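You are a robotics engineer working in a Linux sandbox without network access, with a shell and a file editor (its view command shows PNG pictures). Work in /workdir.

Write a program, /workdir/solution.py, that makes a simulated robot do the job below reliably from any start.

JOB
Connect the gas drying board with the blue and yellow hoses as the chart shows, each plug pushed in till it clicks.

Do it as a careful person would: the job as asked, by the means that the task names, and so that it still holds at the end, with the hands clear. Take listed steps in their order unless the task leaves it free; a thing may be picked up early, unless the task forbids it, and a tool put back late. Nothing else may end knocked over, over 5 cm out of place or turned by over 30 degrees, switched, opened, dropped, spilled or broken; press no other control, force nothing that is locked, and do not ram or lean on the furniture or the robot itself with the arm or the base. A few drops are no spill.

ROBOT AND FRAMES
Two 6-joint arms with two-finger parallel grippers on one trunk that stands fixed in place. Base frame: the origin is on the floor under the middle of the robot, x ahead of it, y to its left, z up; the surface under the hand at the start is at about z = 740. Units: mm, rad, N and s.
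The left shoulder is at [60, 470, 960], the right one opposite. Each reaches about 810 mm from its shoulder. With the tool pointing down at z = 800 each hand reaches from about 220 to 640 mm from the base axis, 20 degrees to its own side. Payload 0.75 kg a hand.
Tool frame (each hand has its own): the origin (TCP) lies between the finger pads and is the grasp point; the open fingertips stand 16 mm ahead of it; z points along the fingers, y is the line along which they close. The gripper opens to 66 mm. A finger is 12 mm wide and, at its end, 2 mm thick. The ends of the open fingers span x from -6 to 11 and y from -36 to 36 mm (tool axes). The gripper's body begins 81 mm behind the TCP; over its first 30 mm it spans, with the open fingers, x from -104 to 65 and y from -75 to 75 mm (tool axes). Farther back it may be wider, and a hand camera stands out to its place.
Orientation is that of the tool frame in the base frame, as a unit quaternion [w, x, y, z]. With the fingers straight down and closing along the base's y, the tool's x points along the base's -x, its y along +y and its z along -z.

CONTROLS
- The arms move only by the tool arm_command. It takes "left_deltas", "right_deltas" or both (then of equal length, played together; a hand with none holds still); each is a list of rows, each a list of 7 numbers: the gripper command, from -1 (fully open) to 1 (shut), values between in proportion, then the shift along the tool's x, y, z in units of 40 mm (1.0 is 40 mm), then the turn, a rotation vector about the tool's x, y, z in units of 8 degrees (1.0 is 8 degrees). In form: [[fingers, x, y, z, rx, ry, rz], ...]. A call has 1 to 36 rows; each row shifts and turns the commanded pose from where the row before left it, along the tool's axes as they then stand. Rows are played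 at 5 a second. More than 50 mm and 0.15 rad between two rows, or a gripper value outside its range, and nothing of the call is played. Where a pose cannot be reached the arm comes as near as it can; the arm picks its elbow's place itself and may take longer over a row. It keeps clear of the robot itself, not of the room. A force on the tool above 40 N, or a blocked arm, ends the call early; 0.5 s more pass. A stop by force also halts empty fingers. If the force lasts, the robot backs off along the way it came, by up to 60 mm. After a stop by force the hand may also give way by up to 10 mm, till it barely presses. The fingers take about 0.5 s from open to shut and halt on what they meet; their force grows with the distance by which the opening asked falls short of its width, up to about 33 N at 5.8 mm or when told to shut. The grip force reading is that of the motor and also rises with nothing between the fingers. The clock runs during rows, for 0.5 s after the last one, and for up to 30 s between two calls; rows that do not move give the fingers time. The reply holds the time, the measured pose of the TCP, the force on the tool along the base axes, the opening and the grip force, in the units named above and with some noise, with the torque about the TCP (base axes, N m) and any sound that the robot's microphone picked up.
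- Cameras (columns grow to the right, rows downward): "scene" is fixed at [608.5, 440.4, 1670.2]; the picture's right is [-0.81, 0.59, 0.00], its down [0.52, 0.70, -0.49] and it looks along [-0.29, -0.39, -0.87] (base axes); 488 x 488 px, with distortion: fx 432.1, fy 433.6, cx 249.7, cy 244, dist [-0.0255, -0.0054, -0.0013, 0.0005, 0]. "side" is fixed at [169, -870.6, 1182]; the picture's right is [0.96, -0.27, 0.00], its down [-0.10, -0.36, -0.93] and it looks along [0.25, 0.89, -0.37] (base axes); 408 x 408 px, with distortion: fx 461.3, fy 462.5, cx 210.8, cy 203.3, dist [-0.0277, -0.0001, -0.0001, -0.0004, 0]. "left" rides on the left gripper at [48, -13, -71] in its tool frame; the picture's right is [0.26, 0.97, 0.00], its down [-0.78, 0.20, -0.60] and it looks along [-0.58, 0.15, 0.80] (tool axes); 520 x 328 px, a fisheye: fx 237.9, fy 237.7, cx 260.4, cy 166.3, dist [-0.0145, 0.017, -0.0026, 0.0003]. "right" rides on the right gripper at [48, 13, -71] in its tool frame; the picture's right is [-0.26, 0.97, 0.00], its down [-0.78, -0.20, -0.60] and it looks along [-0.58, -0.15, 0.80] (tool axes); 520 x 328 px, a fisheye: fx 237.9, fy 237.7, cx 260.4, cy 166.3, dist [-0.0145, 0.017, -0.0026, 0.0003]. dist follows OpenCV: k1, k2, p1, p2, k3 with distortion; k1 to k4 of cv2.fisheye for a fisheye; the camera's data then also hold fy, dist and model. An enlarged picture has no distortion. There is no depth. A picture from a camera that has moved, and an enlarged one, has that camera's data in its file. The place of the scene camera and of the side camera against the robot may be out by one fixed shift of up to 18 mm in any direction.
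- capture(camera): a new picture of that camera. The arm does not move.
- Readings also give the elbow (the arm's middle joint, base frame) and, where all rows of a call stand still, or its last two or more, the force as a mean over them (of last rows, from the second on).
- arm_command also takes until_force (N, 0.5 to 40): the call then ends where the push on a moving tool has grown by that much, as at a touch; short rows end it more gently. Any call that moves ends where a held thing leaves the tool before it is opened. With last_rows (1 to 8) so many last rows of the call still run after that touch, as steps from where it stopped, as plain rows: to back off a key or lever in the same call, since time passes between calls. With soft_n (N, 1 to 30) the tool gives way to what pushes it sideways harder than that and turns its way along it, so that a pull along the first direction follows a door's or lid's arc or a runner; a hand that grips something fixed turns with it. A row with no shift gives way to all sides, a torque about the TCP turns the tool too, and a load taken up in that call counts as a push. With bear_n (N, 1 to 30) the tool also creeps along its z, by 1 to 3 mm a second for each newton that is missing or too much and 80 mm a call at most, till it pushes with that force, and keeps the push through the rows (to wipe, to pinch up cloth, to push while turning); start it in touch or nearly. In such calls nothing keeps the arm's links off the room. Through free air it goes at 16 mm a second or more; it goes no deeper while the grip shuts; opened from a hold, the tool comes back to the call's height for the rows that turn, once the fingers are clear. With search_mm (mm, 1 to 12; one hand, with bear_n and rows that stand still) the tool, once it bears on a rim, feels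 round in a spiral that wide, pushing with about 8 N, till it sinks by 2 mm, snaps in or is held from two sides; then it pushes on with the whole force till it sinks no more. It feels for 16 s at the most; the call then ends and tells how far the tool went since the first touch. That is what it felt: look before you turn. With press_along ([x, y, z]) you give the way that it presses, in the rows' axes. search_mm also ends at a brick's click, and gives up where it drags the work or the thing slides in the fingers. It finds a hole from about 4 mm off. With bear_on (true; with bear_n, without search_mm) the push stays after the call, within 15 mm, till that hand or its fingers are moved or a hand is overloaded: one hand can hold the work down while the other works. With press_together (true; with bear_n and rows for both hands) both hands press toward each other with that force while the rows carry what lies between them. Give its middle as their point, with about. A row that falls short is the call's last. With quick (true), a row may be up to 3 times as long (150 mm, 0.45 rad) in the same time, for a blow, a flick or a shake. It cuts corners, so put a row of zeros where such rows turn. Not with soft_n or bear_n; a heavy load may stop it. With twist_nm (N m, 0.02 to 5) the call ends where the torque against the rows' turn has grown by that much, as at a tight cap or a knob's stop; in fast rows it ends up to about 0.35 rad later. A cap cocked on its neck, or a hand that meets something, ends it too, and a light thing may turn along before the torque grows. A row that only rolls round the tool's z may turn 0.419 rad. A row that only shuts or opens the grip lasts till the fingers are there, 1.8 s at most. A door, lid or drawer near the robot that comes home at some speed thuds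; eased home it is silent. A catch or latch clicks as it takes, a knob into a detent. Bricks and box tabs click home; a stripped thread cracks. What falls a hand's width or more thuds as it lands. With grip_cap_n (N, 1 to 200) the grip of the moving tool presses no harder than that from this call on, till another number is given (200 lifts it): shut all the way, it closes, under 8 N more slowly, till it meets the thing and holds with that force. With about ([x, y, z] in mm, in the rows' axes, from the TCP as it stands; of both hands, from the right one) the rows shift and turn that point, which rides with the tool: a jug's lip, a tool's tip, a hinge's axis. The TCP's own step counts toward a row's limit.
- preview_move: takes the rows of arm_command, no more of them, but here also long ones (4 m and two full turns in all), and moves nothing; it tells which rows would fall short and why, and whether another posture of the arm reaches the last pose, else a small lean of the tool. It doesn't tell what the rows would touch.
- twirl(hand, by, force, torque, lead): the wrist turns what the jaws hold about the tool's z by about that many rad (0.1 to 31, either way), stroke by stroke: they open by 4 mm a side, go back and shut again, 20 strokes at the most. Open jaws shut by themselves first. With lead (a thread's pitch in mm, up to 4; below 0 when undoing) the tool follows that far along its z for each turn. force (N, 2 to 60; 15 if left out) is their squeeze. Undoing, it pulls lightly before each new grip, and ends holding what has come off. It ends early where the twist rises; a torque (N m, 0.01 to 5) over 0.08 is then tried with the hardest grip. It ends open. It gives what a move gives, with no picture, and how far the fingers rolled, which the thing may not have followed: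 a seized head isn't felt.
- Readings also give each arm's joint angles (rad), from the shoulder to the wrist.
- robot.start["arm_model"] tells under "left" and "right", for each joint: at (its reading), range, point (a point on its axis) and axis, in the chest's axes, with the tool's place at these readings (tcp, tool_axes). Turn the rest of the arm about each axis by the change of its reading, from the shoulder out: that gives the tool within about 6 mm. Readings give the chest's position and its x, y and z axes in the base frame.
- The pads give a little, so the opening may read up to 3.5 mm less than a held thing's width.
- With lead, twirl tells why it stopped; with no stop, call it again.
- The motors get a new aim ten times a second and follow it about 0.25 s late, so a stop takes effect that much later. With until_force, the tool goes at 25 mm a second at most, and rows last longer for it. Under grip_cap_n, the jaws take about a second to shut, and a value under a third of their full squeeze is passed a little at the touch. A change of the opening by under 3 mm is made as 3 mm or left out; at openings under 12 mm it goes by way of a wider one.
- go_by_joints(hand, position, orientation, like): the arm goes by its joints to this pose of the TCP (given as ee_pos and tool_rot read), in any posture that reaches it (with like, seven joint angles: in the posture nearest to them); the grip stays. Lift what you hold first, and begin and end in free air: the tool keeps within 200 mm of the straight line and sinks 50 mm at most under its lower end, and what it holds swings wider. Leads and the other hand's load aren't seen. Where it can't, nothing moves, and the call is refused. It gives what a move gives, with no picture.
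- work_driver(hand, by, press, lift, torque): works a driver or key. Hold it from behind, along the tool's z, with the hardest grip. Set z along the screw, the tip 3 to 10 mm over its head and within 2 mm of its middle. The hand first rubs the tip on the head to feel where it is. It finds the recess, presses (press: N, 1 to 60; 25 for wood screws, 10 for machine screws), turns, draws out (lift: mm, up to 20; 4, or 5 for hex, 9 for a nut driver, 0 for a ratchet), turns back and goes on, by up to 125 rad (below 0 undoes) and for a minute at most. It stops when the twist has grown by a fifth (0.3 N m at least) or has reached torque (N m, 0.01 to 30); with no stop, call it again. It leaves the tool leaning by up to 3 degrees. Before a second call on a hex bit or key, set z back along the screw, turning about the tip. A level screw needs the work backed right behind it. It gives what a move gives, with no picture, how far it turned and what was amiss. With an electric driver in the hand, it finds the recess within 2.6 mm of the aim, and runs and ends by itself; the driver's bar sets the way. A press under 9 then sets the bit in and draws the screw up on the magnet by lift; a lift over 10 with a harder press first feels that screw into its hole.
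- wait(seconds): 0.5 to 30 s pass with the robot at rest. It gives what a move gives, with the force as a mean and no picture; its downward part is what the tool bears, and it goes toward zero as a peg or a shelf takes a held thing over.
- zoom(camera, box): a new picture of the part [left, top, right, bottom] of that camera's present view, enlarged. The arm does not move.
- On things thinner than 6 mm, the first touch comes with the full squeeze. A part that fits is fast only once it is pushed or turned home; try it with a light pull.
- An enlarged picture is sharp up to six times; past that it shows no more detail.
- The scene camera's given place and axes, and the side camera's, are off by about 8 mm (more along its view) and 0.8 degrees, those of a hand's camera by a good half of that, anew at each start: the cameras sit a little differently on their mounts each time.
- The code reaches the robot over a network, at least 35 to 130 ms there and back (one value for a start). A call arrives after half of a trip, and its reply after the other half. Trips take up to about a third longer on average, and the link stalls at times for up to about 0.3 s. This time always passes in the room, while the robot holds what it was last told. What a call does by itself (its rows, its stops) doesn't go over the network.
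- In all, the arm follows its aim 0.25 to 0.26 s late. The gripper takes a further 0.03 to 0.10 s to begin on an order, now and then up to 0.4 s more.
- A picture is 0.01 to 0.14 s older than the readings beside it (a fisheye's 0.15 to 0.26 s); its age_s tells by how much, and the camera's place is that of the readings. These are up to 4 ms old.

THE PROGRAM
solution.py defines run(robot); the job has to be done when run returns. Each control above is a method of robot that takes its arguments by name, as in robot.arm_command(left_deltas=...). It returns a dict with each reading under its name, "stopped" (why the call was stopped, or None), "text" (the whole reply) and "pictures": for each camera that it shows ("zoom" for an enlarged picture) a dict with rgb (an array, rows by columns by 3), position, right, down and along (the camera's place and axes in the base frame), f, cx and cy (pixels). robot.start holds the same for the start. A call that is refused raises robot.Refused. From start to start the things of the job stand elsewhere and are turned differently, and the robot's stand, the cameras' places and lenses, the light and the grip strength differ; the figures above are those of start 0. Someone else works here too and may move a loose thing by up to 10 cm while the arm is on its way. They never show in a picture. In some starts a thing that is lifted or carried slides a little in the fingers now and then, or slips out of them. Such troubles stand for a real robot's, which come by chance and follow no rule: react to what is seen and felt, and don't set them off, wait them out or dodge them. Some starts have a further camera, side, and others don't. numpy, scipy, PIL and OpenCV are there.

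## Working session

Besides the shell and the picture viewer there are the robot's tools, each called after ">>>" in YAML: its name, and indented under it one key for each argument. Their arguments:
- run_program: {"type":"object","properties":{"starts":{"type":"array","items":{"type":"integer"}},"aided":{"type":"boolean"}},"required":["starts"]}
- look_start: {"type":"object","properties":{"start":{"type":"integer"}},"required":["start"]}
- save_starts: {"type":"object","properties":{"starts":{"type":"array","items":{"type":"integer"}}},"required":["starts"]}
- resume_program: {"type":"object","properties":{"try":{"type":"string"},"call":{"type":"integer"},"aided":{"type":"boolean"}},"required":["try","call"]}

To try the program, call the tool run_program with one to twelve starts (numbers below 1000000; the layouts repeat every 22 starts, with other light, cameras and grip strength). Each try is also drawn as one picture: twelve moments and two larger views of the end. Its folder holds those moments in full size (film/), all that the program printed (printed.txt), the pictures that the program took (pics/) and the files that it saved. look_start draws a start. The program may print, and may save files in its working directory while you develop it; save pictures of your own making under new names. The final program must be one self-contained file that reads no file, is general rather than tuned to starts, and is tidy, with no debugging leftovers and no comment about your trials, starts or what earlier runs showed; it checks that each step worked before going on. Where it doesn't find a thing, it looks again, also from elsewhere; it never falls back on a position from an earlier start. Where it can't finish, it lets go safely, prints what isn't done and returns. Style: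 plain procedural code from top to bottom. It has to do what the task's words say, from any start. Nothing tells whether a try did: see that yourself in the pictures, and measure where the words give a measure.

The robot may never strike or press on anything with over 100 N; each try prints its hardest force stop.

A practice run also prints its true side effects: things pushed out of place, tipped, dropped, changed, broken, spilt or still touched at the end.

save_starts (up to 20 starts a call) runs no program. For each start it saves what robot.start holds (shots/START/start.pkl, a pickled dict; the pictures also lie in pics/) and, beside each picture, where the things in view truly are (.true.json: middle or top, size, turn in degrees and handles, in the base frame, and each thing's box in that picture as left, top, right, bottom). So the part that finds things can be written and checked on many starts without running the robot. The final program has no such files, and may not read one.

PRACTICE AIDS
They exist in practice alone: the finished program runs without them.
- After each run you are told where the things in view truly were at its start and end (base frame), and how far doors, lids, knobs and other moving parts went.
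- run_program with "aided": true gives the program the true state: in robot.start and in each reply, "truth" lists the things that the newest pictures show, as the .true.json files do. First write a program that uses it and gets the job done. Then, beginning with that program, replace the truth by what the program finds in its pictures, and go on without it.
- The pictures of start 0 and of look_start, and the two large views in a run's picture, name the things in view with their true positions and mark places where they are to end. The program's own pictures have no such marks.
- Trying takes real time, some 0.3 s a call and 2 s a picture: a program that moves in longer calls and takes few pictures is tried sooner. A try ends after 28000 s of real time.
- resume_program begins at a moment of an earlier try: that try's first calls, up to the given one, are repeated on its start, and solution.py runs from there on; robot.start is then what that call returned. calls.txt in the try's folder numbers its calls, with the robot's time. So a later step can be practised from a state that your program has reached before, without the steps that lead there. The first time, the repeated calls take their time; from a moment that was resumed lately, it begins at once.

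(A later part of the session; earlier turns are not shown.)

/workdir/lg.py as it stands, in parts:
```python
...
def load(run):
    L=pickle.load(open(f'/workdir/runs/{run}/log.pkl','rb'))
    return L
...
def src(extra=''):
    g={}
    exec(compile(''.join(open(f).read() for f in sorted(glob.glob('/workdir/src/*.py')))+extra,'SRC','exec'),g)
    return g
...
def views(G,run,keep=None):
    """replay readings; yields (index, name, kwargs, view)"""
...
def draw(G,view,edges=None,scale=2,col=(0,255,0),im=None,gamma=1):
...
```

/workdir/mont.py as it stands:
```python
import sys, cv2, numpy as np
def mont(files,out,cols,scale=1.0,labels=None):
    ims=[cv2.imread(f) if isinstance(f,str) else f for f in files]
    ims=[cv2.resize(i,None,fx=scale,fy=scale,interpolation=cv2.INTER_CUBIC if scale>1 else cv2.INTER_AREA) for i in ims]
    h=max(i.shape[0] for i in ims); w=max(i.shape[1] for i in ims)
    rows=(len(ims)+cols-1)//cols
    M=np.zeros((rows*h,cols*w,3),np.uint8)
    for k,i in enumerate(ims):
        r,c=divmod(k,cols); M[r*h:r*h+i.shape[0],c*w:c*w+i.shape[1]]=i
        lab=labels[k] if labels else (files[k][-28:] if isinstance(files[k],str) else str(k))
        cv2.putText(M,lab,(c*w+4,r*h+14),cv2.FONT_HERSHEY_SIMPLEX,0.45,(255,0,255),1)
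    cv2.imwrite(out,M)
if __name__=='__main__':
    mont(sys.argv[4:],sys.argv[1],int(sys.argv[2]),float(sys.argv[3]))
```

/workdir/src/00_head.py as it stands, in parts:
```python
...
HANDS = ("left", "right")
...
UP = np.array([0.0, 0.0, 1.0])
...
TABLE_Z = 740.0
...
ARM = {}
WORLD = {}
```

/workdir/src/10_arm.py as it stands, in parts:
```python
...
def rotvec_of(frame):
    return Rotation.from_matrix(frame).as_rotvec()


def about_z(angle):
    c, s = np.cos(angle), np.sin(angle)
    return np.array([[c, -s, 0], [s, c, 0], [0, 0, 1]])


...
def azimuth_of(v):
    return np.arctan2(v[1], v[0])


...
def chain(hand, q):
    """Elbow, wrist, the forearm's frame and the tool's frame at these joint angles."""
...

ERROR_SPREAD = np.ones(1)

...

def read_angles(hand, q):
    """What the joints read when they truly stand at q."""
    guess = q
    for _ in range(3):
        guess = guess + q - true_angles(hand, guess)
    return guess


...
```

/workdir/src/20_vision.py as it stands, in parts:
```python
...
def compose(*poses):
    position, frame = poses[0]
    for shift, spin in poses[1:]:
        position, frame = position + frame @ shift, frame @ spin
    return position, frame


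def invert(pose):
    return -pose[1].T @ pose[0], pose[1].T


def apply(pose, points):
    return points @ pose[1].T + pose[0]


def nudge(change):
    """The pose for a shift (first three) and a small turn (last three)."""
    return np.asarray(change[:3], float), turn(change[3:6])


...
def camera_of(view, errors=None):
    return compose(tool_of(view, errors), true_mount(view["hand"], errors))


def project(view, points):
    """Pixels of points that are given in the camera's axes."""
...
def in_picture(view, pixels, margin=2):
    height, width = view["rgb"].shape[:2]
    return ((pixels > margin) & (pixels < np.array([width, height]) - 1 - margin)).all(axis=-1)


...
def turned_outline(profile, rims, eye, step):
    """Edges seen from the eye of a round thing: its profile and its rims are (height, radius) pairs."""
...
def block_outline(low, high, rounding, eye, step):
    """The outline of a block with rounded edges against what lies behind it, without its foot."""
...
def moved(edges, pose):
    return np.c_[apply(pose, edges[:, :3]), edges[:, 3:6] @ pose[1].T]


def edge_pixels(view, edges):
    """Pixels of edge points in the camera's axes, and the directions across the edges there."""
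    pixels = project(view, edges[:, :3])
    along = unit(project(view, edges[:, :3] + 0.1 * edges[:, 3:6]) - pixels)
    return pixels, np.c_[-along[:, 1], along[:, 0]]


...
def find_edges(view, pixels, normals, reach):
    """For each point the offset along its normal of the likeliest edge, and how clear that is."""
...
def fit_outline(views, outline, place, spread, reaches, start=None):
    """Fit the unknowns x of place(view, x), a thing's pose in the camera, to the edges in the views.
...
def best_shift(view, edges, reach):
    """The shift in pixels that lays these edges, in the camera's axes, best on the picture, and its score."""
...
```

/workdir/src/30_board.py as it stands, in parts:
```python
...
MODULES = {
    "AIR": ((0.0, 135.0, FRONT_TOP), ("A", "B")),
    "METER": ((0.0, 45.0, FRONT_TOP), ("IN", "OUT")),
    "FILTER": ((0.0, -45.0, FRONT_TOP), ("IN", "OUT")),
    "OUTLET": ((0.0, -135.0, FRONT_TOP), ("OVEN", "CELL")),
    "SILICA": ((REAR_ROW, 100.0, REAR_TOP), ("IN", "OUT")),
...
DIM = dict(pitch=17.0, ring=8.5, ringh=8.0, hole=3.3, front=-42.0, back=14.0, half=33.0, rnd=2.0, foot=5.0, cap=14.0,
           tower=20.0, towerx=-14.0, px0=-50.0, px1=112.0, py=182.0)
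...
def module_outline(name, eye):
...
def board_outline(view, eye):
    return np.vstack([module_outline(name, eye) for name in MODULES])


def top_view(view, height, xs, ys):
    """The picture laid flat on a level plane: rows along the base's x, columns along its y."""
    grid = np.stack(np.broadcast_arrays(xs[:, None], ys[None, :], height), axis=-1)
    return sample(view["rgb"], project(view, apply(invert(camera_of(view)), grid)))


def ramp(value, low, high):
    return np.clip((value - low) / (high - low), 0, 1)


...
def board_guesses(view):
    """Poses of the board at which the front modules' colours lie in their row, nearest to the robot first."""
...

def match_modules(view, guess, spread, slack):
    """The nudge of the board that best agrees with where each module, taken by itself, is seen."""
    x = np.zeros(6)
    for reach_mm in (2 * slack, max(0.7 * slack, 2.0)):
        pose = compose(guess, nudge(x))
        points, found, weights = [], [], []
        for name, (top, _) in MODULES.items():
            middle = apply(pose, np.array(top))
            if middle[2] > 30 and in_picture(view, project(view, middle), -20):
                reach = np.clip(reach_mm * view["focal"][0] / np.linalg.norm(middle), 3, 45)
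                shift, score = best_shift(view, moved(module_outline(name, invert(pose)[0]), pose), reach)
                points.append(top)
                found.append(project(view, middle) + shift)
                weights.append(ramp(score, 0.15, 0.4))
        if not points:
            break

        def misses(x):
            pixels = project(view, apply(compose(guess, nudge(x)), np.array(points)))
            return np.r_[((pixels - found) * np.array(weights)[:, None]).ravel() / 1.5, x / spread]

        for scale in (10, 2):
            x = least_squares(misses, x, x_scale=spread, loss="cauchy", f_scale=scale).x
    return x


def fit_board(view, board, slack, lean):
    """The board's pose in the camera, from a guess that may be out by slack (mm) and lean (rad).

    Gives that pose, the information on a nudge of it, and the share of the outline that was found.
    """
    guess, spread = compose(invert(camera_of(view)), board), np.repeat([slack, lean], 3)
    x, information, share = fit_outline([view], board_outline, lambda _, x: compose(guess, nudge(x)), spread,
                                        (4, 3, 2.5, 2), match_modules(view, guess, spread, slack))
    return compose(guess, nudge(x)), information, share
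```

>>> run_program:
  starts: [0,6,9,17]

```text
start 0: the program ran to its end; ended at 155 s after 116 calls; force stops 0; side effects: none; picture: runs/014_start0/film.png
truly, at the start (base frame, mm): blue gas hose middle [354.0, 364.0, 743.0]; blue hose plug middle [314.0, 275.0, 747.0], turned 163.0 degrees; blue hose plug middle [353.0, 266.0, 747.0], turned -8.0 degrees; blue gas hose middle [346.0, -362.0, 743.0]; blue hose plug middle [312.0, -270.0, 747.0], turned 12.0 degrees; blue hose plug middle [351.0, -264.0, 747.0], turned -175.0 degrees; blue gas hose middle [534.0, 353.0, 743.0]; blue hose plug middle [498.0, 261.0, 747.0], turned 165.0 degrees; blue hose plug middle [538.0, 255.0, 747.0], turned -5.0 degrees; blue gas hose middle [554.0, -400.0, 743.0]; blue hose plug middle [528.0, -305.0, 747.0], turned 6.0 degrees; blue hose plug middle [568.0, -303.0, 747.0], turned -180.0 degrees; blue gas hose middle [631.0, 327.0, 743.0]; blue hose plug middle [600.0, 234.0, 747.0], turned 169.0 degrees; blue hose plug middle [640.0, 229.0, 747.0], turned -2.0 degrees; yellow gas hose middle [455.0, 349.0, 743.0]
truly, at the end (base frame, mm): blue gas hose middle [354.0, 364.0, 743.0]; blue hose plug middle [314.0, 275.0, 747.0], turned 163.0 degrees; blue hose plug middle [353.0, 266.0, 747.0], turned -8.0 degrees; blue gas hose middle [346.0, -362.0, 743.0]; blue hose plug middle [312.0, -270.0, 747.0], turned 12.0 degrees; blue hose plug middle [351.0, -264.0, 747.0], turned -175.0 degrees; blue gas hose middle [534.0, 353.0, 743.0]; blue hose plug middle [498.0, 261.0, 747.0], turned 165.0 degrees; blue hose plug middle [538.0, 255.0, 747.0], turned -5.0 degrees; blue gas hose middle [554.0, -400.0, 743.0]; blue hose plug middle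 [528.0, -305.0, 747.0], turned 6.0 degrees; blue hose plug middle [568.0, -303.0, 747.0], turned -180.0 degrees; blue gas hose middle [631.0, 327.0, 743.0]; blue hose plug middle [600.0, 234.0, 747.0], turned 169.0 degrees; blue hose plug middle [640.0, 229.0, 747.0], turned -2.0 degrees; yellow gas hose middle [455.0, 349.0, 743.0]
[425.87521848 -19.32947451 740.        ] -1.5743156860303877

start 6: the program ran to its end; ended at 154 s after 116 calls; force stops 0; side effects: none; picture: runs/014_start6/film.png
truly, at the start (base frame, mm): blue gas hose middle [304.0, 395.0, 743.0]; blue hose plug middle [298.0, 297.0, 747.0], turned -176.0 degrees; blue hose plug middle [337.0, 302.0, 747.0], turned 13.0 degrees; blue gas hose middle [365.0, -312.0, 743.0]; blue hose plug middle [335.0, -218.0, 747.0], turned 9.0 degrees; blue hose plug middle [375.0, -214.0, 747.0], turned -177.0 degrees; blue gas hose middle [538.0, 365.0, 746.0]; blue hose plug middle [504.0, 278.0, 747.0], turned -28.0 degrees; blue hose plug middle [531.0, 271.0, 748.0], turned -18.0 degrees; blue gas hose middle [513.0, -328.0, 743.0]; blue hose plug middle [497.0, -231.0, 747.0], turned 1.0 degrees; blue hose plug middle [537.0, -233.0, 747.0], turned 174.0 degrees; blue gas hose middle [579.0, 392.0, 743.0]; blue hose plug middle [557.0, 296.0, 747.0], turned 175.0 degrees; blue hose plug middle [597.0, 295.0, 747.0], turned 3.0 degrees; yellow gas hose middle [429.0, 361.0, 743.0]
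truly, at the end (base frame, mm): blue gas hose middle [304.0, 395.0, 743.0]; blue hose plug middle [298.0, 297.0, 747.0], turned -176.0 degrees; blue hose plug middle [337.0, 302.0, 747.0], turned 13.0 degrees; blue gas hose middle [365.0, -312.0, 743.0]; blue hose plug middle [335.0, -218.0, 747.0], turned 9.0 degrees; blue hose plug middle [375.0, -214.0, 747.0], turned -177.0 degrees; blue gas hose middle [538.0, 365.0, 746.0]; blue hose plug middle [504.0, 278.0, 747.0], turned -28.0 degrees; blue hose plug middle [531.0, 271.0, 748.0], turned -18.0 degrees; blue gas hose middle [513.0, -328.0, 743.0]; blue hose plug middle [497.0, -231.0, 747.0], turned 1.0 degrees; blue hose plug middle [537.0, -233.0, 747.0], turned 174.0 degrees; blue gas hose middle [579.0, 392.0, 743.0]; blue hose plug middle [557.0, 296.0, 747.0], turned 175.0 degrees; blue hose plug middle [597.0, 295.0, 747.0], turned 3.0 degrees; yellow gas hose middle [429.0, 361.0, 743.0]
[444.20445136  37.1955917  740.        ] -2.234692231715823

start 9: the program ran to its end; ended at 146 s after 116 calls; force stops 0; side effects: none; picture: runs/014_start9/film.png
truly, at the start (base frame, mm): blue gas hose middle [308.0, 336.0, 743.0]; blue hose plug middle [261.0, 249.0, 747.0], turned 159.0 degrees; blue hose plug middle [299.0, 238.0, 747.0], turned -8.0 degrees; blue gas hose middle [316.0, -364.0, 743.0]; blue hose plug middle [260.0, -284.0, 747.0], turned 26.0 degrees; blue hose plug middle [297.0, -268.0, 747.0], turned -160.0 degrees; blue gas hose middle [445.0, 356.0, 743.0]; blue hose plug middle [450.0, 258.0, 747.0], turned -170.0 degrees; blue hose plug middle [489.0, 268.0, 747.0], turned 19.0 degrees; blue gas hose middle [477.0, -383.0, 743.0]; blue hose plug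 middle [463.0, -286.0, 747.0], turned -1.0 degrees; blue hose plug middle [503.0, -289.0, 747.0], turned 173.0 degrees; blue gas hose middle [542.0, 329.0, 743.0]; blue hose plug middle [562.0, 233.0, 747.0], turned -161.0 degrees; blue hose plug middle [599.0, 248.0, 747.0], turned 28.0 degrees; yellow gas hose middle [371.0, 359.0, 755.0]
truly, at the end (base frame, mm): blue gas hose middle [308.0, 336.0, 743.0]; blue hose plug middle [261.0, 249.0, 747.0], turned 159.0 degrees; blue hose plug middle [299.0, 238.0, 747.0], turned -8.0 degrees; blue gas hose middle [316.0, -364.0, 743.0]; blue hose plug middle [260.0, -284.0, 747.0], turned 26.0 degrees; blue hose plug middle [297.0, -268.0, 747.0], turned -160.0 degrees; blue gas hose middle [445.0, 356.0, 743.0]; blue hose plug middle [450.0, 258.0, 747.0], turned -170.0 degrees; blue hose plug middle [489.0, 268.0, 747.0], turned 19.0 degrees; blue gas hose middle [477.0, -383.0, 743.0]; blue hose plug middle [463.0, -286.0, 747.0], turned -1.0 degrees; blue hose plug middle [503.0, -289.0, 747.0], turned 173.0 degrees; blue gas hose middle [542.0, 329.0, 743.0]; blue hose plug middle [562.0, 233.0, 747.0], turned -161.0 degrees; blue hose plug middle [599.0, 248.0, 747.0], turned 28.0 degrees; yellow gas hose middle [371.0, 359.0, 755.0]
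[352.50935699  -5.37741907 740.        ] 1.310689091081537

start 17: the program ran to its end; ended at 147 s after 116 calls; force stops 0; side effects: none; picture: runs/014_start17/film.png
truly, at the start (base frame, mm): blue gas hose middle [448.0, 497.0, 745.0]; blue hose plug middle [438.0, 399.0, 747.0], turned -174.0 degrees; blue hose plug middle [479.0, 404.0, 747.0], turned -171.0 degrees; blue gas hose middle [374.0, -267.0, 743.0]; blue hose plug middle [348.0, -173.0, 747.0], turned 5.0 degrees; blue hose plug middle [388.0, -169.0, 747.0], turned 6.0 degrees; blue gas hose middle [561.0, 437.0, 743.0]; blue hose plug middle [549.0, 339.0, 747.0], turned -180.0 degrees; blue hose plug middle [589.0, 343.0, 747.0], turned 10.0 degrees; blue gas hose middle [588.0, -270.0, 743.0]; blue hose plug middle [587.0, -172.0, 747.0], turned -8.0 degrees; blue hose plug middle [627.0, -180.0, 747.0], turned 165.0 degrees; blue gas hose middle [688.0, 443.0, 743.0]; blue hose plug middle [659.0, 349.0, 747.0], turned 170.0 degrees; blue hose plug middle [699.0, 345.0, 747.0], turned -1.0 degrees; yellow gas hose middle [475.0, 413.0, 743.0]
truly, at the end (base frame, mm): blue gas hose middle [448.0, 497.0, 745.0]; blue hose plug middle [438.0, 399.0, 747.0], turned -174.0 degrees; blue hose plug middle [479.0, 404.0, 747.0], turned -171.0 degrees; blue gas hose middle [374.0, -267.0, 743.0]; blue hose plug middle [348.0, -173.0, 747.0], turned 5.0 degrees; blue hose plug middle [388.0, -169.0, 747.0], turned 6.0 degrees; blue gas hose middle [561.0, 437.0, 743.0]; blue hose plug middle [549.0, 339.0, 747.0], turned -180.0 degrees; blue hose plug middle [589.0, 343.0, 747.0], turned 10.0 degrees; blue gas hose middle [588.0, -270.0, 743.0]; blue hose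 plug middle [587.0, -172.0, 747.0], turned -8.0 degrees; blue hose plug middle [627.0, -180.0, 747.0], turned 165.0 degrees; blue gas hose middle [688.0, 443.0, 743.0]; blue hose plug middle [659.0, 349.0, 747.0], turned 170.0 degrees; blue hose plug middle [699.0, 345.0, 747.0], turned -1.0 degrees; yellow gas hose middle [475.0, 413.0, 743.0]
[479.4371925   75.48652438 740.        ] -22.637258425702875
```

```bash
cd /workdir; python3 - <<'E'
p='/workdir/src/30_board.py'; s=open(p).read()
a=s.index('def match_modules')
s=s[:a]+'''def match_modules(view, guess, spread, slack):
    """The nudge in the camera's axes that best agrees with where each module, taken by itself, is seen."""
    x = np.zeros(6)
    for reach_mm in (slack, max(0.35 * slack, 1.5)):
        pose = compose(nudge(x), guess)
        points, found, weights = [], [], []
        for name, (top, _) in MODULES.items():
            middle = apply(pose, np.array(top))
            if middle[2] > 30 and in_picture(view, project(view, middle), -20):
                reach = np.clip(reach_mm * view["focal"][0] / np.linalg.norm(middle), 3, 45)
                shift, score = best_shift(view, moved(module_outline(name, invert(pose)[0]), pose), reach)
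                points.append(top)
                found.append(project(view, middle) + shift)
                weights.append(ramp(score, 0.15, 0.4))
        if not points:
            break

        def misses(x):
            pixels = project(view, apply(compose(nudge(x), guess), np.array(points)))
            return np.r_[((pixels - found) * np.array(weights)[:, None]).ravel() / 1.5, x / spread]

        for scale in (10, 2):
            x = least_squares(misses, x, x_scale=spread, loss="cauchy", f_scale=scale).x
    return x


def fit_board(view, board, slack, lean):
    """The board's pose in the camera, where the camera may be out by slack (mm) and lean (rad).

    Gives that pose, the information on a nudge of it, and the share of the outline that was found.
    """
    guess, spread = compose(invert(camera_of(view)), board), np.repeat([slack, lean], 3)
    x, information, share = fit_outline([view], board_outline, lambda _, x: compose(nudge(x), guess), spread,
                                        (4, 3, 2.5, 2), match_modules(view, guess, spread, slack))
    return compose(nudge(x), guess), information, share


'''
open(p,'w').write(s)
p='/workdir/src/10_arm.py'; s=open(p).read()
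a=s.index('ERROR_SPREAD = np.ones(1)'); b=s.index('def read_angles')
s=s[:a]+'''# What the readings don't tell: each joint's zero, its sag under gravity, and the camera's seat.
ERROR_SPREAD = np.r_[np.full(6, 0.02), np.full(5, 0.01), np.full(3, 3.0), np.full(3, 0.006)]


def joint_lines(hand, q):
    """Each joint's axis, and a point on it."""
    arm = ARM[hand]
    elbow, wrist, fore, frame = chain(hand, q)
    pitch = (fore @ about_z(arm["sense"] * q[3]))[:, 1]
    axes = [arm["sense"] * UP, fore[:, 1], fore[:, 1], arm["sense"] * fore[:, 2], pitch, arm["sense"] * frame[:, 2]]
    return np.array(axes), np.array([arm["shoulder"], arm["shoulder"], elbow, wrist, wrist, wrist])


def gravity_load(hand, q):
    """Roughly the torque (N m) with which the arm's weight turns each joint."""
    axes, points = joint_lines(hand, q)
    frame = chain(hand, q)[3]
    masses = np.array([(points[1] + points[2]) / 2, (points[2] + points[3]) / 2, points[3] + frame @ HAND_MASS])
    carried = np.array([[0, 0, 0], [8, 7, 10], [0, 7, 10], [0, 0, 10], [0, 0, 10], [0, 0, 10]]) / 1000
    arms = carried @ masses - carried.sum(axis=1)[:, None] * points
    return axes[:, 1] * arms[:, 0] - axes[:, 0] * arms[:, 1]


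HAND_MASS = np.array([-12.0, 0, 90])


def true_angles(hand, q, errors=None):
    errors = ARM[hand]["errors"] if errors is None else errors
    return q + errors[:6] + np.r_[0, errors[6:11]] * gravity_load(hand, q)


def true_mount(hand, errors=None):
    errors = ARM[hand]["errors"] if errors is None else errors
    return compose(ARM[hand]["mount"], nudge(errors[11:17]))


'''+s[b:]
open(p,'w').write(s)
E
cat > src/35_calib.py <<'E'
# ---------------------------------------------------------------- calibrating the arms on the board


def board_at(place):
    return np.array([place[0], place[1], TABLE_Z]), about_z(place[2])


def sighting_miss(sighting, errors, place):
    shift, spin = compose(invert(camera_of(sighting, errors)), board_at(place), invert(sighting["board"]))
    return np.r_[shift, rotvec_of(spin)]


def calibrate():
    """Fit both arms' errors and the board's place to all sightings of the board."""
    count = len(ERROR_SPREAD)
    spread = np.r_[ERROR_SPREAD, ERROR_SPREAD, 100, 100, 1]
    start = np.r_[ARM["left"]["errors"], ARM["right"]["errors"], WORLD["place"]]

    def misses(x):
        errors = {"left": x[:count], "right": x[count:-3]}
        seen = [s["trust"] @ sighting_miss(s, errors[s["hand"]], x[-3:]) for s in WORLD["sightings"]]
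        return np.concatenate(seen + [x[:-3] / spread[:-3]])

    x = least_squares(misses, start, x_scale=spread, loss="soft_l1", f_scale=2, max_nfev=6).x
    ARM["left"]["errors"], ARM["right"]["errors"], WORLD["place"] = x[:count], x[count:-3], x[-3:]
    WORLD["board"] = board_at(x[-3:])


def add_sighting(view, pose, information):
    noise = np.linalg.inv(information + np.diag(np.repeat([1e-4, 1.0], 3))) + np.diag(np.repeat([0.7, 0.003], 3) ** 2)
    sighting = {key: view[key] for key in ("hand", "read", "finer")}
    WORLD["sightings"].append(dict(sighting, board=pose, trust=np.linalg.cholesky(np.linalg.inv(noise)).T))


E
cat > t2.py <<'E'
import lg, numpy as np, time, sys, pickle
from mont import mont
np.set_printoptions(suppress=True,linewidth=200)
G=lg.src(); globals().update({k:v for k,v in G.items() if not k.startswith('__')})
for s in map(int,sys.argv[1:]):
    V=lg.views(G,f'014_start{s}')
    g=board_guesses(V[0])[0]; WORLD.update(board=g,place=np.r_[g[0][:2],azimuth_of(g[1][:,0])],sightings=[])
    n={'left':0,'right':0}; sh=[]
    for v in V:
        h=v['hand']; k=n[h]
        slack,lean=(25,0.04) if k<1 else (14,0.02) if k<6 else (7,0.015)
        pose,info,share=fit_board(v,WORLD['board'],slack,lean); sh.append(round(share,2))
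        v['pose'],v['info'],v['share']=pose,info,share
        if share>0.35:
            add_sighting(v,pose,info); n[h]+=1
            if k<4 or k%4==0: calibrate()
    calibrate(); calibrate()
    print(s,'place',WORLD['place'].round(3)); print(sh)
    for h in HANDS:
        e=ARM[h]['errors']; print(h,(e[:11]*1000).round(1),e[11:14].round(1),(e[14:]*1000).round(1))
        M=np.array([sighting_miss(x,e,WORLD['place']) for x in WORLD['sightings'] if x['hand']==h]); M[:,3:]*=1000
        print('  median abs',np.median(abs(M),axis=0).round(2),'90%',np.percentile(abs(M),90,axis=0).round(2))
    pickle.dump(([{k:v[k] for k in v if k not in('rgb','slopes')} for v in V],{h:ARM[h]['errors'] for h in HANDS},WORLD['place']),open(f'v/cal{s}.pkl','wb'))
    if s==0: mont([lg.draw(G,v,moved(board_outline(v,invert(v['pose'])[0]),v['pose']),scale=1.25) for v in V if v['fisheye'] is None][5:14],'v/a.png',3,1)
E
time python3 t2.py 0 6 9 17
```

```text
0 place [402.19  -17.302  -0.101]
[0.69, 0.61, 0.62, 0.61, 0.67, 0.63, 0.63, 0.81, 0.73, 0.49, 0.51, 0.53, 0.59, 0.56, 0.58, 0.49, 0.45, 0.35, 0.61, 0.62, 0.57, 0.65, 0.63, 0.64, 0.6, 0.61, 0.44, 0.6, 0.4, 0.39, 0.41, 0.4, 0.19, 0.64, 0.52, 0.56, 0.58, 0.46, 0.53, 0.55, 0.46, 0.75, 0.61, 0.51, 0.39, 0.46, 0.45, 0.53, 0.59, 0.5, 0.42, 0.48, 0.4, 0.48, 0.53, 0.53, 0.45, 0.45, 0.33, 0.53, 0.42, 0.46, 0.34, 0.45, 0.57, 0.58, 0.47, 0.44, 0.37, 0.46, 0.48]
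left [-21.   -8.    7.3  45.   34.  -73.   -0.1  -0.1   1.2   0.3   0.9] [-1.3  0.1  0.7] [-8.2 -5.9  0.6]
  median abs [0.55 0.64 0.53 4.41 3.2  2.67] 90% [1.28 2.08 1.3  9.61 5.27 6.74]
right [ -8.4  -6.2   7.8  40.4   3.1 -52.1   0.3  -0.8  -0.8  -0.9  -0. ] [-0.4  2.5 -0.2] [-3.2  5.2  0.1]
  median abs [0.57 1.1  1.04 4.63 1.97 2.99] 90% [ 1.33  2.86  2.03 13.87  7.93  7.92]
6 place [441.264  11.705  -0.007]
[0.75, 0.61, 0.58, 0.81, 0.55, 0.5, 0.58, 0.59, 0.55, 0.55, 0.46, 0.49, 0.55, 0.57, 0.49, 0.47, 0.64, 0.48, 0.55, 0.43, 0.5, 0.48, 0.44, 0.57, 0.63, 0.49, 0.54, 0.56, 0.63, 0.54, 0.51, 0.55, 0.64, 0.57, 0.5, 0.48, 0.62, 0.59, 0.66, 0.74, 0.66, 0.62, 0.58, 0.51, 0.54, 0.6, 0.53, 0.54, 0.52, 0.54, 0.39, 0.53, 0.48, 0.47, 0.47, 0.48, 0.42, 0.47, 0.52, 0.43, 0.54, 0.54, 0.6, 0.53, 0.5, 0.45, 0.46, 0.49, 0.5, 0.46, 0.47]
left [ -3.9   0.9  -3.4  31.6 -32.5  29.1  -0.3  -0.7   0.3  -1.6  -0.5] [ 1.9 -2.8 -3.8] [ 2.  -6.  -8.7]
  median abs [0.57 0.71 0.48 3.42 1.86 1.31] 90% [1.48 1.53 1.32 8.06 5.75 7.23]
right [ 16.5  11.4  -2.5 -73.9  -1.7  34.7   0.4  -3.3  -3.5   0.4  -0.7] [4.3 3.2 0.1] [-1.4 -1.2  1.1]
  median abs [0.55 0.91 0.8  3.23 1.36 2.27] 90% [ 1.15  1.76  1.36 10.02  4.71  6.86]
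9 place [355.728 -18.999   0.03 ]
[0.86, 0.56, 0.54, 0.58, 0.65, 0.62, 0.57, 0.77, 0.7, 0.52, 0.52, 0.59, 0.46, 0.52, 0.54, 0.46, 0.5, 0.63, 0.67, 0.59, 0.61, 0.51, 0.64, 0.5, 0.62, 0.59, 0.44, 0.54, 0.57, 0.52, 0.52, 0.32, 0.59, 0.64, 0.49, 0.49, 0.48, 0.47, 0.47, 0.58, 0.57, 0.74, 0.79, 0.71, 0.59, 0.51, 0.53, 0.45, 0.46, 0.44, 0.49, 0.54, 0.43, 0.51, 0.45, 0.55, 0.56, 0.65, 0.49, 0.49, 0.48, 0.49, 0.46, 0.58, 0.49, 0.5, 0.53, 0.46, 0.46, 0.64, 0.52]
left [  4.7   6.7 -11.8  11.1  -8.1  14.6  -0.6   0.1   0.9  -0.4   0.8] [-1.3  2.1  2.5] [-2.9 -4.5 -4.5]
  median abs [0.51 0.77 0.73 3.21 1.82 2.04] 90% [1.36 1.68 1.41 9.72 5.68 7.71]
right [  9.6  12.7   2.2 -61.6  28.7  -5.6   0.4  -4.2 -11.7  -5.9  -0. ] [ 1.1 -0.9 -2.2] [5.3 9.4 4.9]
  median abs [0.52 0.69 0.54 4.57 1.89 1.93] 90% [1.32 1.85 1.2  9.92 3.48 4.88]
17 place [461.237  80.868  -0.272]
[0.71, 0.62, 0.53, 0.59, 0.75, 0.61, 0.52, 0.62, 0.55, 0.59, 0.51, 0.44, 0.36, 0.46, 0.49, 0.41, 0.48, 0.56, 0.6, 0.48, 0.46, 0.58, 0.56, 0.57, 0.5, 0.45, 0.5, 0.49, 0.57, 0.54, 0.56, 0.52, 0.54, 0.63, 0.4, 0.47, 0.58, 0.51, 0.68, 0.72, 0.65, 0.73, 0.41, 0.38, 0.59, 0.58, 0.57, 0.33, 0.46, 0.41, 0.49, 0.49, 0.54, 0.5, 0.46, 0.64, 0.57, 0.51, 0.39, 0.56, 0.49, 0.57, 0.49, 0.44, 0.43, 0.65, 0.5, 0.53, 0.58, 0.47, 0.55]
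left [-26.2   0.8  -6.3  66.5  15.5 112.7  -0.1  -0.1  -2.7  -2.1   0.5] [ 0.5  0.1 -3.2] [-8.7  0.9 -4.3]
  median abs [0.59 0.71 0.78 3.72 2.44 1.59] 90% [1.39 1.75 1.72 9.46 5.06 6.02]
right [  6.8  -4.6   4.4  -6.4 -25.5 -82.1   0.    0.8  -0.6  -2.9  -0.5] [-0.2  2.7 -4.9] [-5.5  5.6 -0.2]
  median abs [0.51 1.03 0.56 4.56 2.01 2.26] 90% [1.53 2.37 1.54 9.4  6.   6.47]
real	2m13.352s
user	2m28.341s
sys	0m1.384s
```

View /workdir/v/a.png

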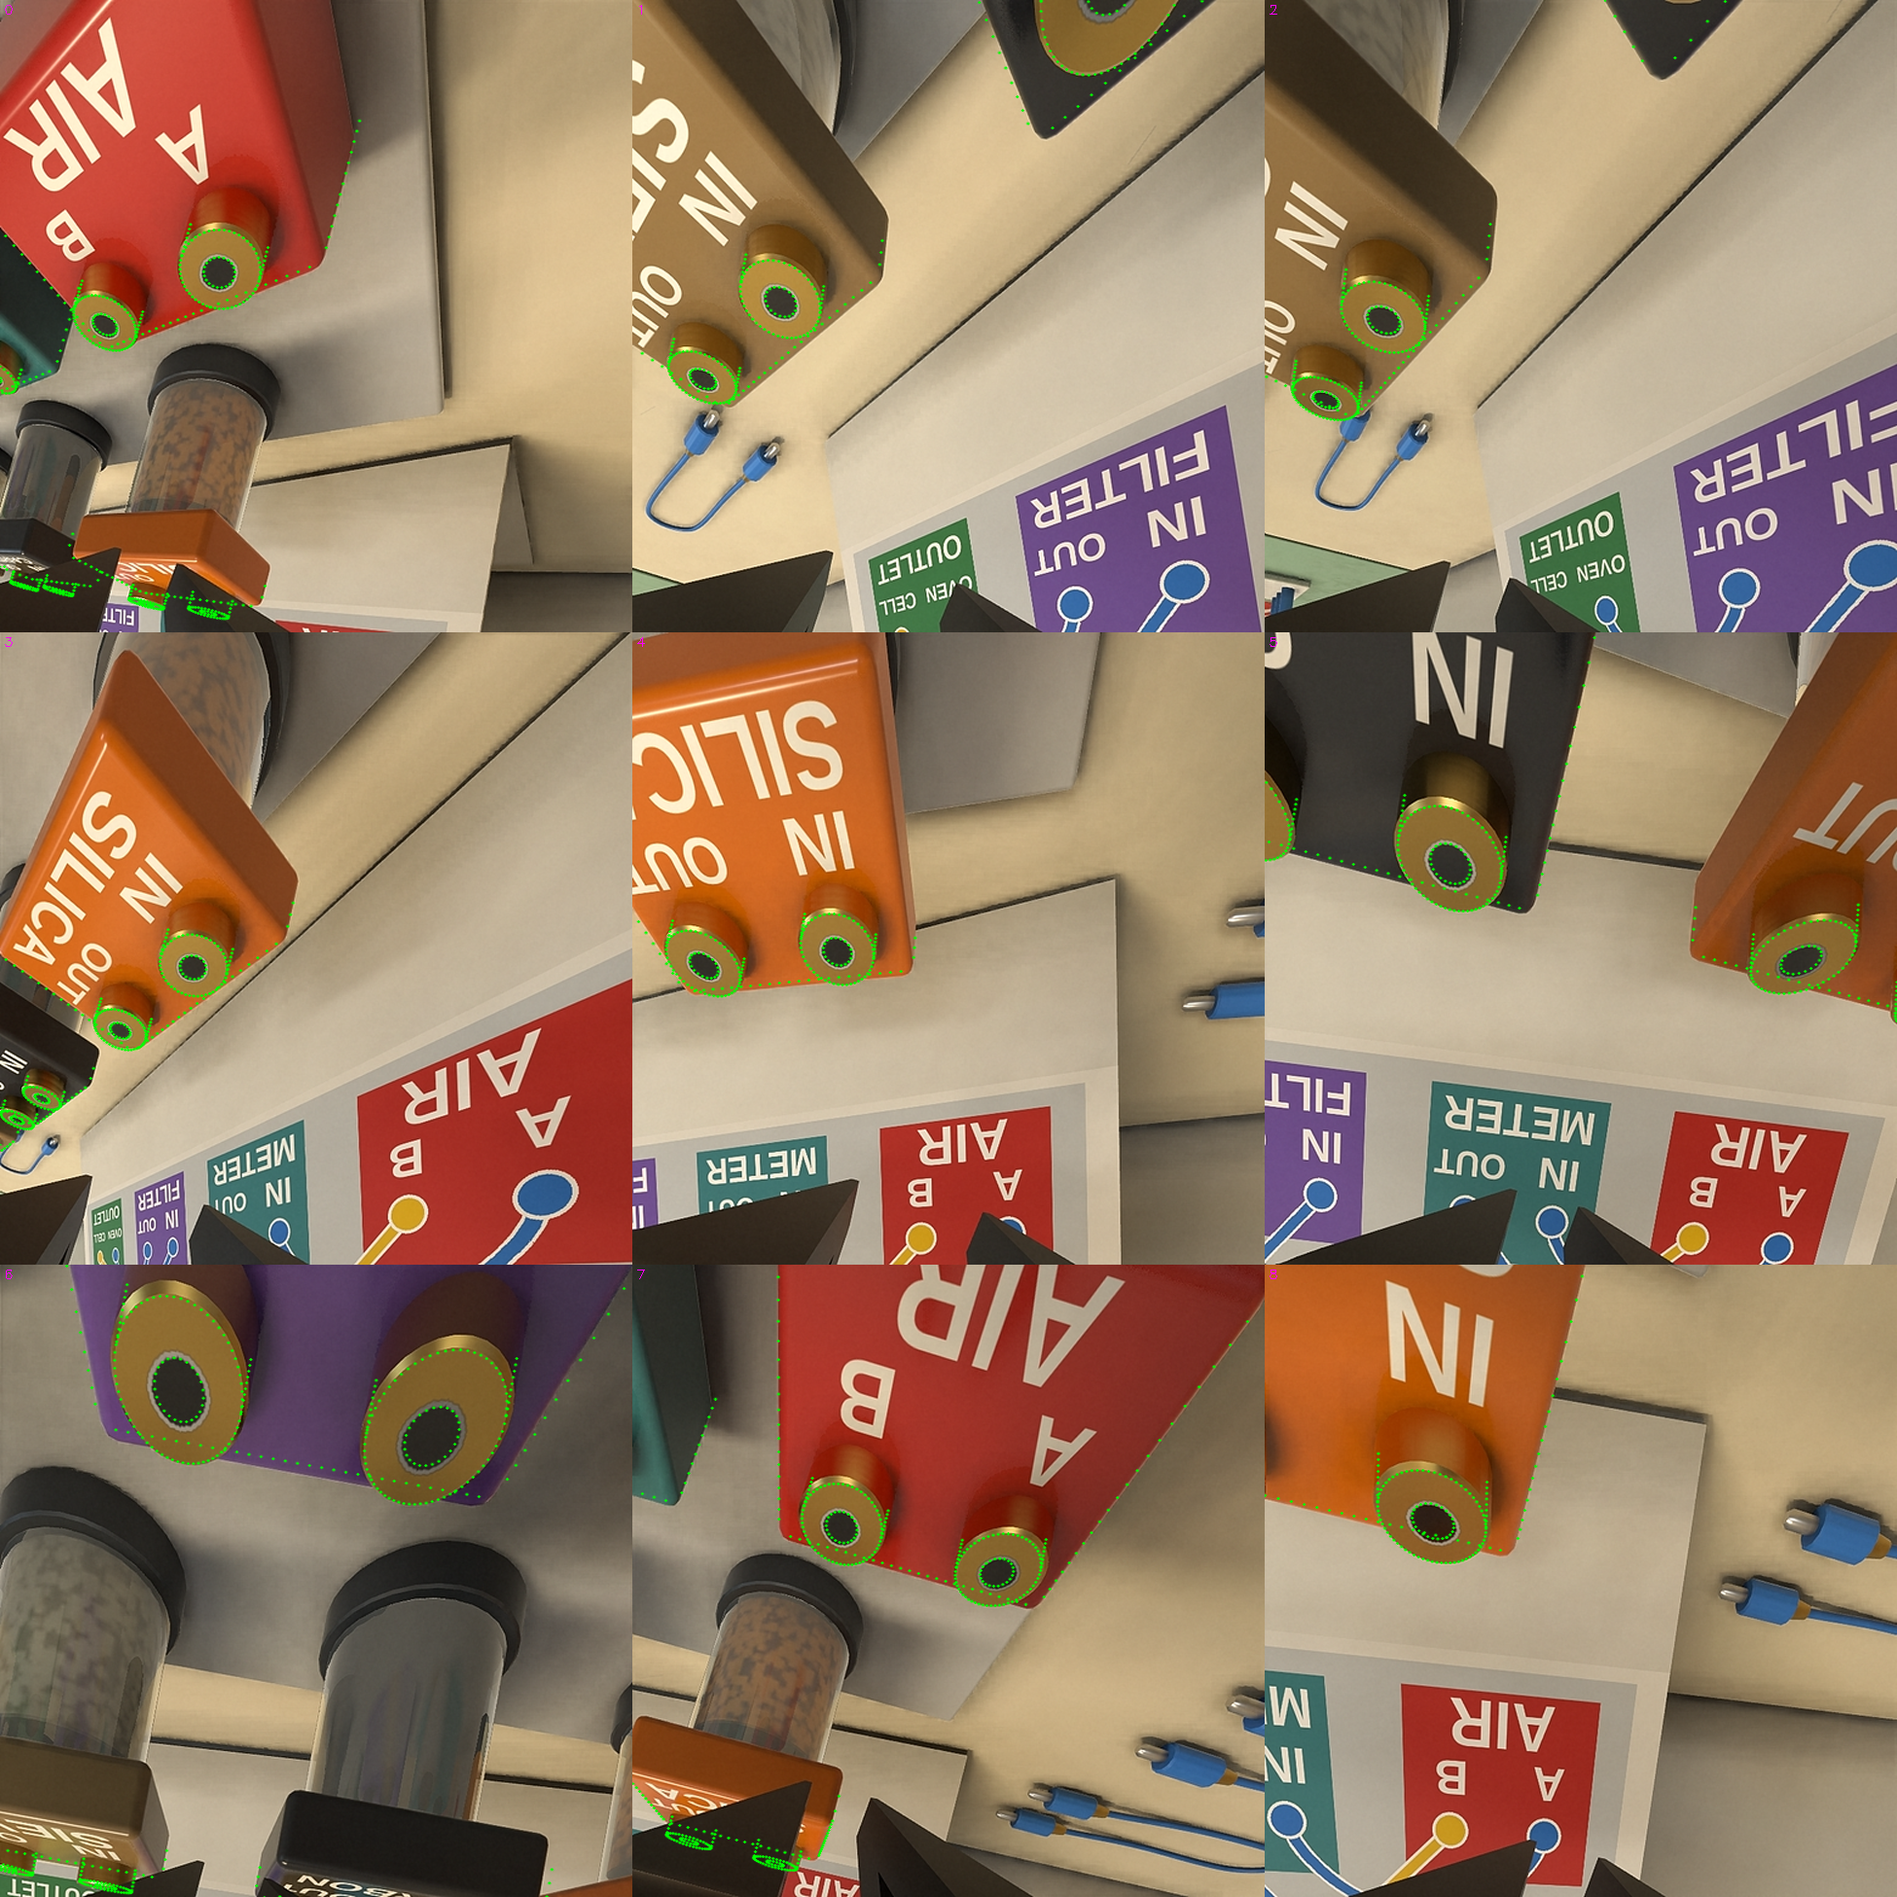

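```bash
cd /workdir; python3 - <<'E'
p='/workdir/src/30_board.py'; s=open(p).read()
a=s.index('DIM = '); b=s.index('def top_view')
s=s[:a]+'''DIM = dict(pitch=17.0, ring=9.0, cham=0.7, ringh=8.0, hole=3.3, lining=4.0, front=-42.0, back=15.0, half=32.0, rnd=2.0,
           foot=5.0, cap=16.0, rfront=-42.0, rback=15.0, rhalf=32.0, rrow=90.0, rtop=104.0, rside=100.0,
           tower=21.0, towerx=-14.0, base=24.0, baseh=16.0, px0=-50.0, px1=112.0, py=182.0)


def sockets():
    return {name + " " + port: np.array(top) + [0, side * DIM["pitch"], 0]
            for name, (top, ports) in MODULES.items() for port, side in zip(ports, (1, -1))}


def ring_outline(top, eye, step):
    D = DIM
    ring = [(-D["ringh"], D["ring"]), (-D["cham"], D["ring"]), (0.0, D["ring"] - D["cham"])]
    return moved(turned_outline(ring, ring[1:] + [(0.0, D["hole"])], eye - top, step), (top, np.eye(3)))


def module_outline(name, eye):
    D = DIM
    (x, y, z), _ = MODULES[name]
    r = "r" if x else ""
    step = max(0.8, np.linalg.norm(eye - [x, y, z]) / 130)
    if x:
        x, y, z = D["rrow"], y / 100 * D["rside"], D["rtop"]
    foot = D["foot"] if x == 0 else z - D["ringh"] - D["cap"]
    edges = [block_outline([x + D[r + "front"], y - D[r + "half"], foot], [x + D[r + "back"], y + D[r + "half"], z - D["ringh"]],
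                          D["rnd"], eye, 2.5 * step)]
    if eye[2] > z + 5:
        edges += [ring_outline(np.array([x, y + side * D["pitch"], z]), eye, step) for side in (1, -1)]
    if x and eye[2] < z + 30:
        middle = np.array([x + D["towerx"], y, 0])
        tower = [(D["foot"], D["base"]), (D["baseh"], D["base"]), (D["baseh"], D["tower"]), (foot, D["tower"])]
        edges.append(moved(turned_outline(tower, tower[:1] + tower[2:3], eye - middle, 3 * step), (middle, np.eye(3))))
    return np.vstack(edges)


def board_outline(view, eye):
    return np.vstack([module_outline(name, eye) for name in MODULES])


'''+s[b:]
open(p,'w').write(s)
p='/workdir/src/35_calib.py'; s=open(p).read()
a=s.index('def calibrate')
s=s[:a]+'''def calibrate(view, pose, information):
    """Add a sighting of the board, and fit both arms' errors and the board's place to all sightings."""
    hand, count = view["hand"], len(ERROR_SPREAD)
    spread = np.r_[ERROR_SPREAD, ERROR_SPREAD, 100, 100, 1]
    own = {"left": slice(0, count), "right": slice(count, -3)}
    x = np.r_[ARM["left"]["errors"], ARM["right"]["errors"], WORLD["place"]]
    noise = np.linalg.inv(information + np.diag(np.repeat([1e-4, 1.0], 3))) + np.diag(np.repeat([0.6, 0.003], 3) ** 2)
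    new = {"hand": hand, "read": view["read"], "finer": view["finer"], "board": pose,
           "trust": np.linalg.cholesky(np.linalg.inv(noise)).T}
    WORLD["sightings"].append(new)

    def miss(sighting, x):
        return sighting["trust"] @ sighting_miss(sighting, x[own[sighting["hand"]]], x[-3:])

    new["slopes"] = np.array([miss(new, x + step) - miss(new, x) for step in np.diag(spread) * 1e-4]).T * 1e4
    slopes = np.vstack([sighting["slopes"] for sighting in WORLD["sightings"]])
    prior = np.r_[np.ones(2 * count), np.zeros(3)]
    for scale in (100, 6, 4):
        misses = np.array([miss(sighting, x) for sighting in WORLD["sightings"]])
        weighted = slopes.T * np.repeat(1 / np.hypot(1, np.linalg.norm(misses, axis=1) / scale), 6)
        x = x - spread * np.linalg.solve(weighted @ slopes + np.diag(prior), weighted @ misses.ravel() + prior * x / spread)
    ARM["left"]["errors"], ARM["right"]["errors"], WORLD["place"] = x[own["left"]], x[own["right"]], x[-3:]
    WORLD["board"] = board_at(x[-3:])


'''
open(p,'w').write(s)
E
cat > t3.py <<'E'
import lg, numpy as np, time, sys, pickle
np.set_printoptions(suppress=True,linewidth=200)
G=lg.src(); globals().update({k:v for k,v in G.items() if not k.startswith('__')})
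VV=[]
for s in (0,9,17):
    meta=pickle.load(open(f'v/cal{s}.pkl','rb'))[0]
    V=lg.views(G,f'014_start{s}',{m['i'] for m in meta if m['fisheye'] is None and m['share']>0.42})
    M={m['i']:m for m in meta}
    for v in V: v['pose']=M[v['i']]['pose']; v['rgb']=v['rgb'][:,:,:1].astype(np.uint8); VV.append(v)
keys=[k for k in DIM if k not in('px0','px1','py','lining')]
for it,reach in enumerate((8,8,6,5,4,3,2.5,2)):
    H=np.eye(len(keys))*0.1; b=np.zeros(len(keys))
    for v in VV:
        pose=v['pose']; eye=invert(pose)[0]
        for _ in range(1):
            x,info,sh=fit_outline([v],board_outline,lambda _,x:compose(nudge(x),pose),np.repeat([2,0.01],3),(3,2.5)); pose=v['pose']=compose(nudge(x),pose)
        eye=invert(pose)[0]; J=[];O=[];C=[]
        for name in MODULES:
            if not in_picture(v,project(v,apply(pose,np.array(MODULES[name][0]))),-250): continue
            E=module_outline(name,eye); px,n=edge_pixels(v,moved(E,pose)); ok=in_picture(v,px,reach)&(apply(pose,E[:,:3])[:,2]>20)
            if ok.sum()<3: continue
            cols=[((project(v,apply(compose(nudge(d),pose),E[:,:3]))-px)*n).sum(1)/1e-4 for d in np.eye(6)*1e-4]
            for k in keys:
                DIM[k]+=1e-5; E2=module_outline(name,eye); DIM[k]-=1e-5
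                cols.append(((project(v,apply(pose,E2[:,:3]))-px)*n).sum(1)/1e-5 if len(E2)==len(E) else np.zeros(len(E)))
            o,c=find_edges(v,px[ok],n[ok],reach); J.append(np.array(cols).T[ok]);O.append(o);C.append(c)
        if not J: continue
        J=np.vstack(J);O=np.concatenate(O);C=np.concatenate(C); w=C/(1+(O/(0.6*reach))**2)**2/4
        J[np.abs(J[:,6:]).max(1)>100]=0
        A=(J.T*w)@J; g=(J.T*w)@O; A[:6,:6]+=np.diag(np.repeat([1/2.,100],3)**2)
        K=A[6:,:6]@np.linalg.inv(A[:6,:6]); H+=A[6:,6:]-K@A[:6,6:]; b+=g[6:]-K@g[:6]
    d=np.linalg.solve(H,b)
    for k,x in zip(keys,d): DIM[k]+=1.4*x
    if it in(3,6,7): print({k:round(float(DIM[k]),2) for k in keys})
print(dict(zip(keys,np.sqrt(np.diag(np.linalg.inv(H))).round(2).tolist())))
E
time python3 t3.py
```

```text
{'pitch': 17.01, 'ring': 9.16, 'cham': 0.02, 'ringh': 7.5, 'hole': 3.3, 'front': -39.75, 'back': 15.54, 'half': 32.82, 'rnd': 2.74, 'foot': 9.34, 'cap': 16.0, 'rfront': -39.92, 'rback': 15.51, 'rhalf': 32.78, 'rrow': 90.28, 'rtop': 103.37, 'rside': 99.95, 'tower': 23.13, 'towerx': -12.39, 'base': 27.55, 'baseh': 20.06}
{'pitch': 17.0, 'ring': 9.17, 'cham': -0.0, 'ringh': 7.48, 'hole': 3.23, 'front': -39.78, 'back': 15.58, 'half': 32.84, 'rnd': 2.78, 'foot': 9.38, 'cap': 16.0, 'rfront': -39.92, 'rback': 15.58, 'rhalf': 32.8, 'rrow': 90.23, 'rtop': 103.45, 'rside': 99.96, 'tower': 23.03, 'towerx': -12.36, 'base': 27.57, 'baseh': 19.96}
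{'pitch': 17.0, 'ring': 9.18, 'cham': -0.0, 'ringh': 7.48, 'hole': 3.23, 'front': -39.78, 'back': 15.6, 'half': 32.84, 'rnd': 2.8, 'foot': 9.39, 'cap': 16.0, 'rfront': -39.91, 'rback': 15.61, 'rhalf': 32.8, 'rrow': 90.22, 'rtop': 103.47, 'rside': 99.96, 'tower': 23.02, 'towerx': -12.34, 'base': 27.57, 'baseh': 19.97}
{'pitch': 0.01, 'ring': 0.01, 'cham': 0.01, 'ringh': 0.07, 'hole': 0.02, 'front': 0.07, 'back': 0.05, 'half': 0.04, 'rnd': 0.16, 'foot': 0.16, 'cap': 3.16, 'rfront': 0.09, 'rback': 0.06, 'rhalf': 0.04, 'rrow': 0.08, 'rtop': 0.08, 'rside': 0.04, 'tower': 0.06, 'towerx': 0.13, 'base': 0.09, 'baseh': 0.13}
real	1m0.653s
user	0m59.764s
sys	0m0.413s
```

```bash
cd /workdir; python3 - <<'E'
p='/workdir/src/30_board.py'; s=open(p).read()
a=s.index('DIM = '); b=s.index('def sockets')
s=s[:a]+'''DIM = dict(pitch=17.0, ring=9.5, cham=0.7, ringh=7.5, hole=3.25, lining=4.0, front=-39.9, back=15.7, half=32.9, rnd=2.8,
           foot=9.4, cap=16.0, rfront=-39.9, rback=15.7, rhalf=32.9, rrow=90.0, rtop=103.5, rside=100.0,
           tower=23.0, towerx=-12.2, base=27.6, baseh=20.0, px0=-50.0, px1=112.0, py=182.0)


'''+s[b:]
open(p,'w').write(s)
E
cat > t4.py <<'E'
import lg, numpy as np, time, sys, pickle, cv2
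from mont import mont
G=lg.src(); globals().update({k:v for k,v in G.items() if not k.startswith('__')})
meta=pickle.load(open(f'v/cal0.pkl','rb'))[0]
Z=[m for m in meta if m['fisheye'] is None]
sel=[Z[i] for i in (10,11,12,13,26,28)]
V=lg.views(G,f'014_start0',{m['i'] for m in sel}); ims=[]
for v,m in zip(V,sel):
    pose=m['pose']
    x,info,sh=fit_outline([v],board_outline,lambda _,x:compose(nudge(x),pose),np.repeat([2,0.01],3),(5,3,2.5,2)); pose=compose(nudge(x),pose)
    P=np.array([project(v,apply(pose,p)) for p in sockets().values()]); c=P[np.argmin(np.linalg.norm(P-260,axis=1))]
    im=lg.draw(G,v,moved(board_outline(v,invert(pose)[0]),pose),scale=4); x0,y0=np.clip(c*4-300,0,2080-600).astype(int); ims.append(im[y0:y0+600,x0:x0+600])
mont(ims,'v/a.png',3,1)
E
python3 t4.py
```

```text
(no output)
```

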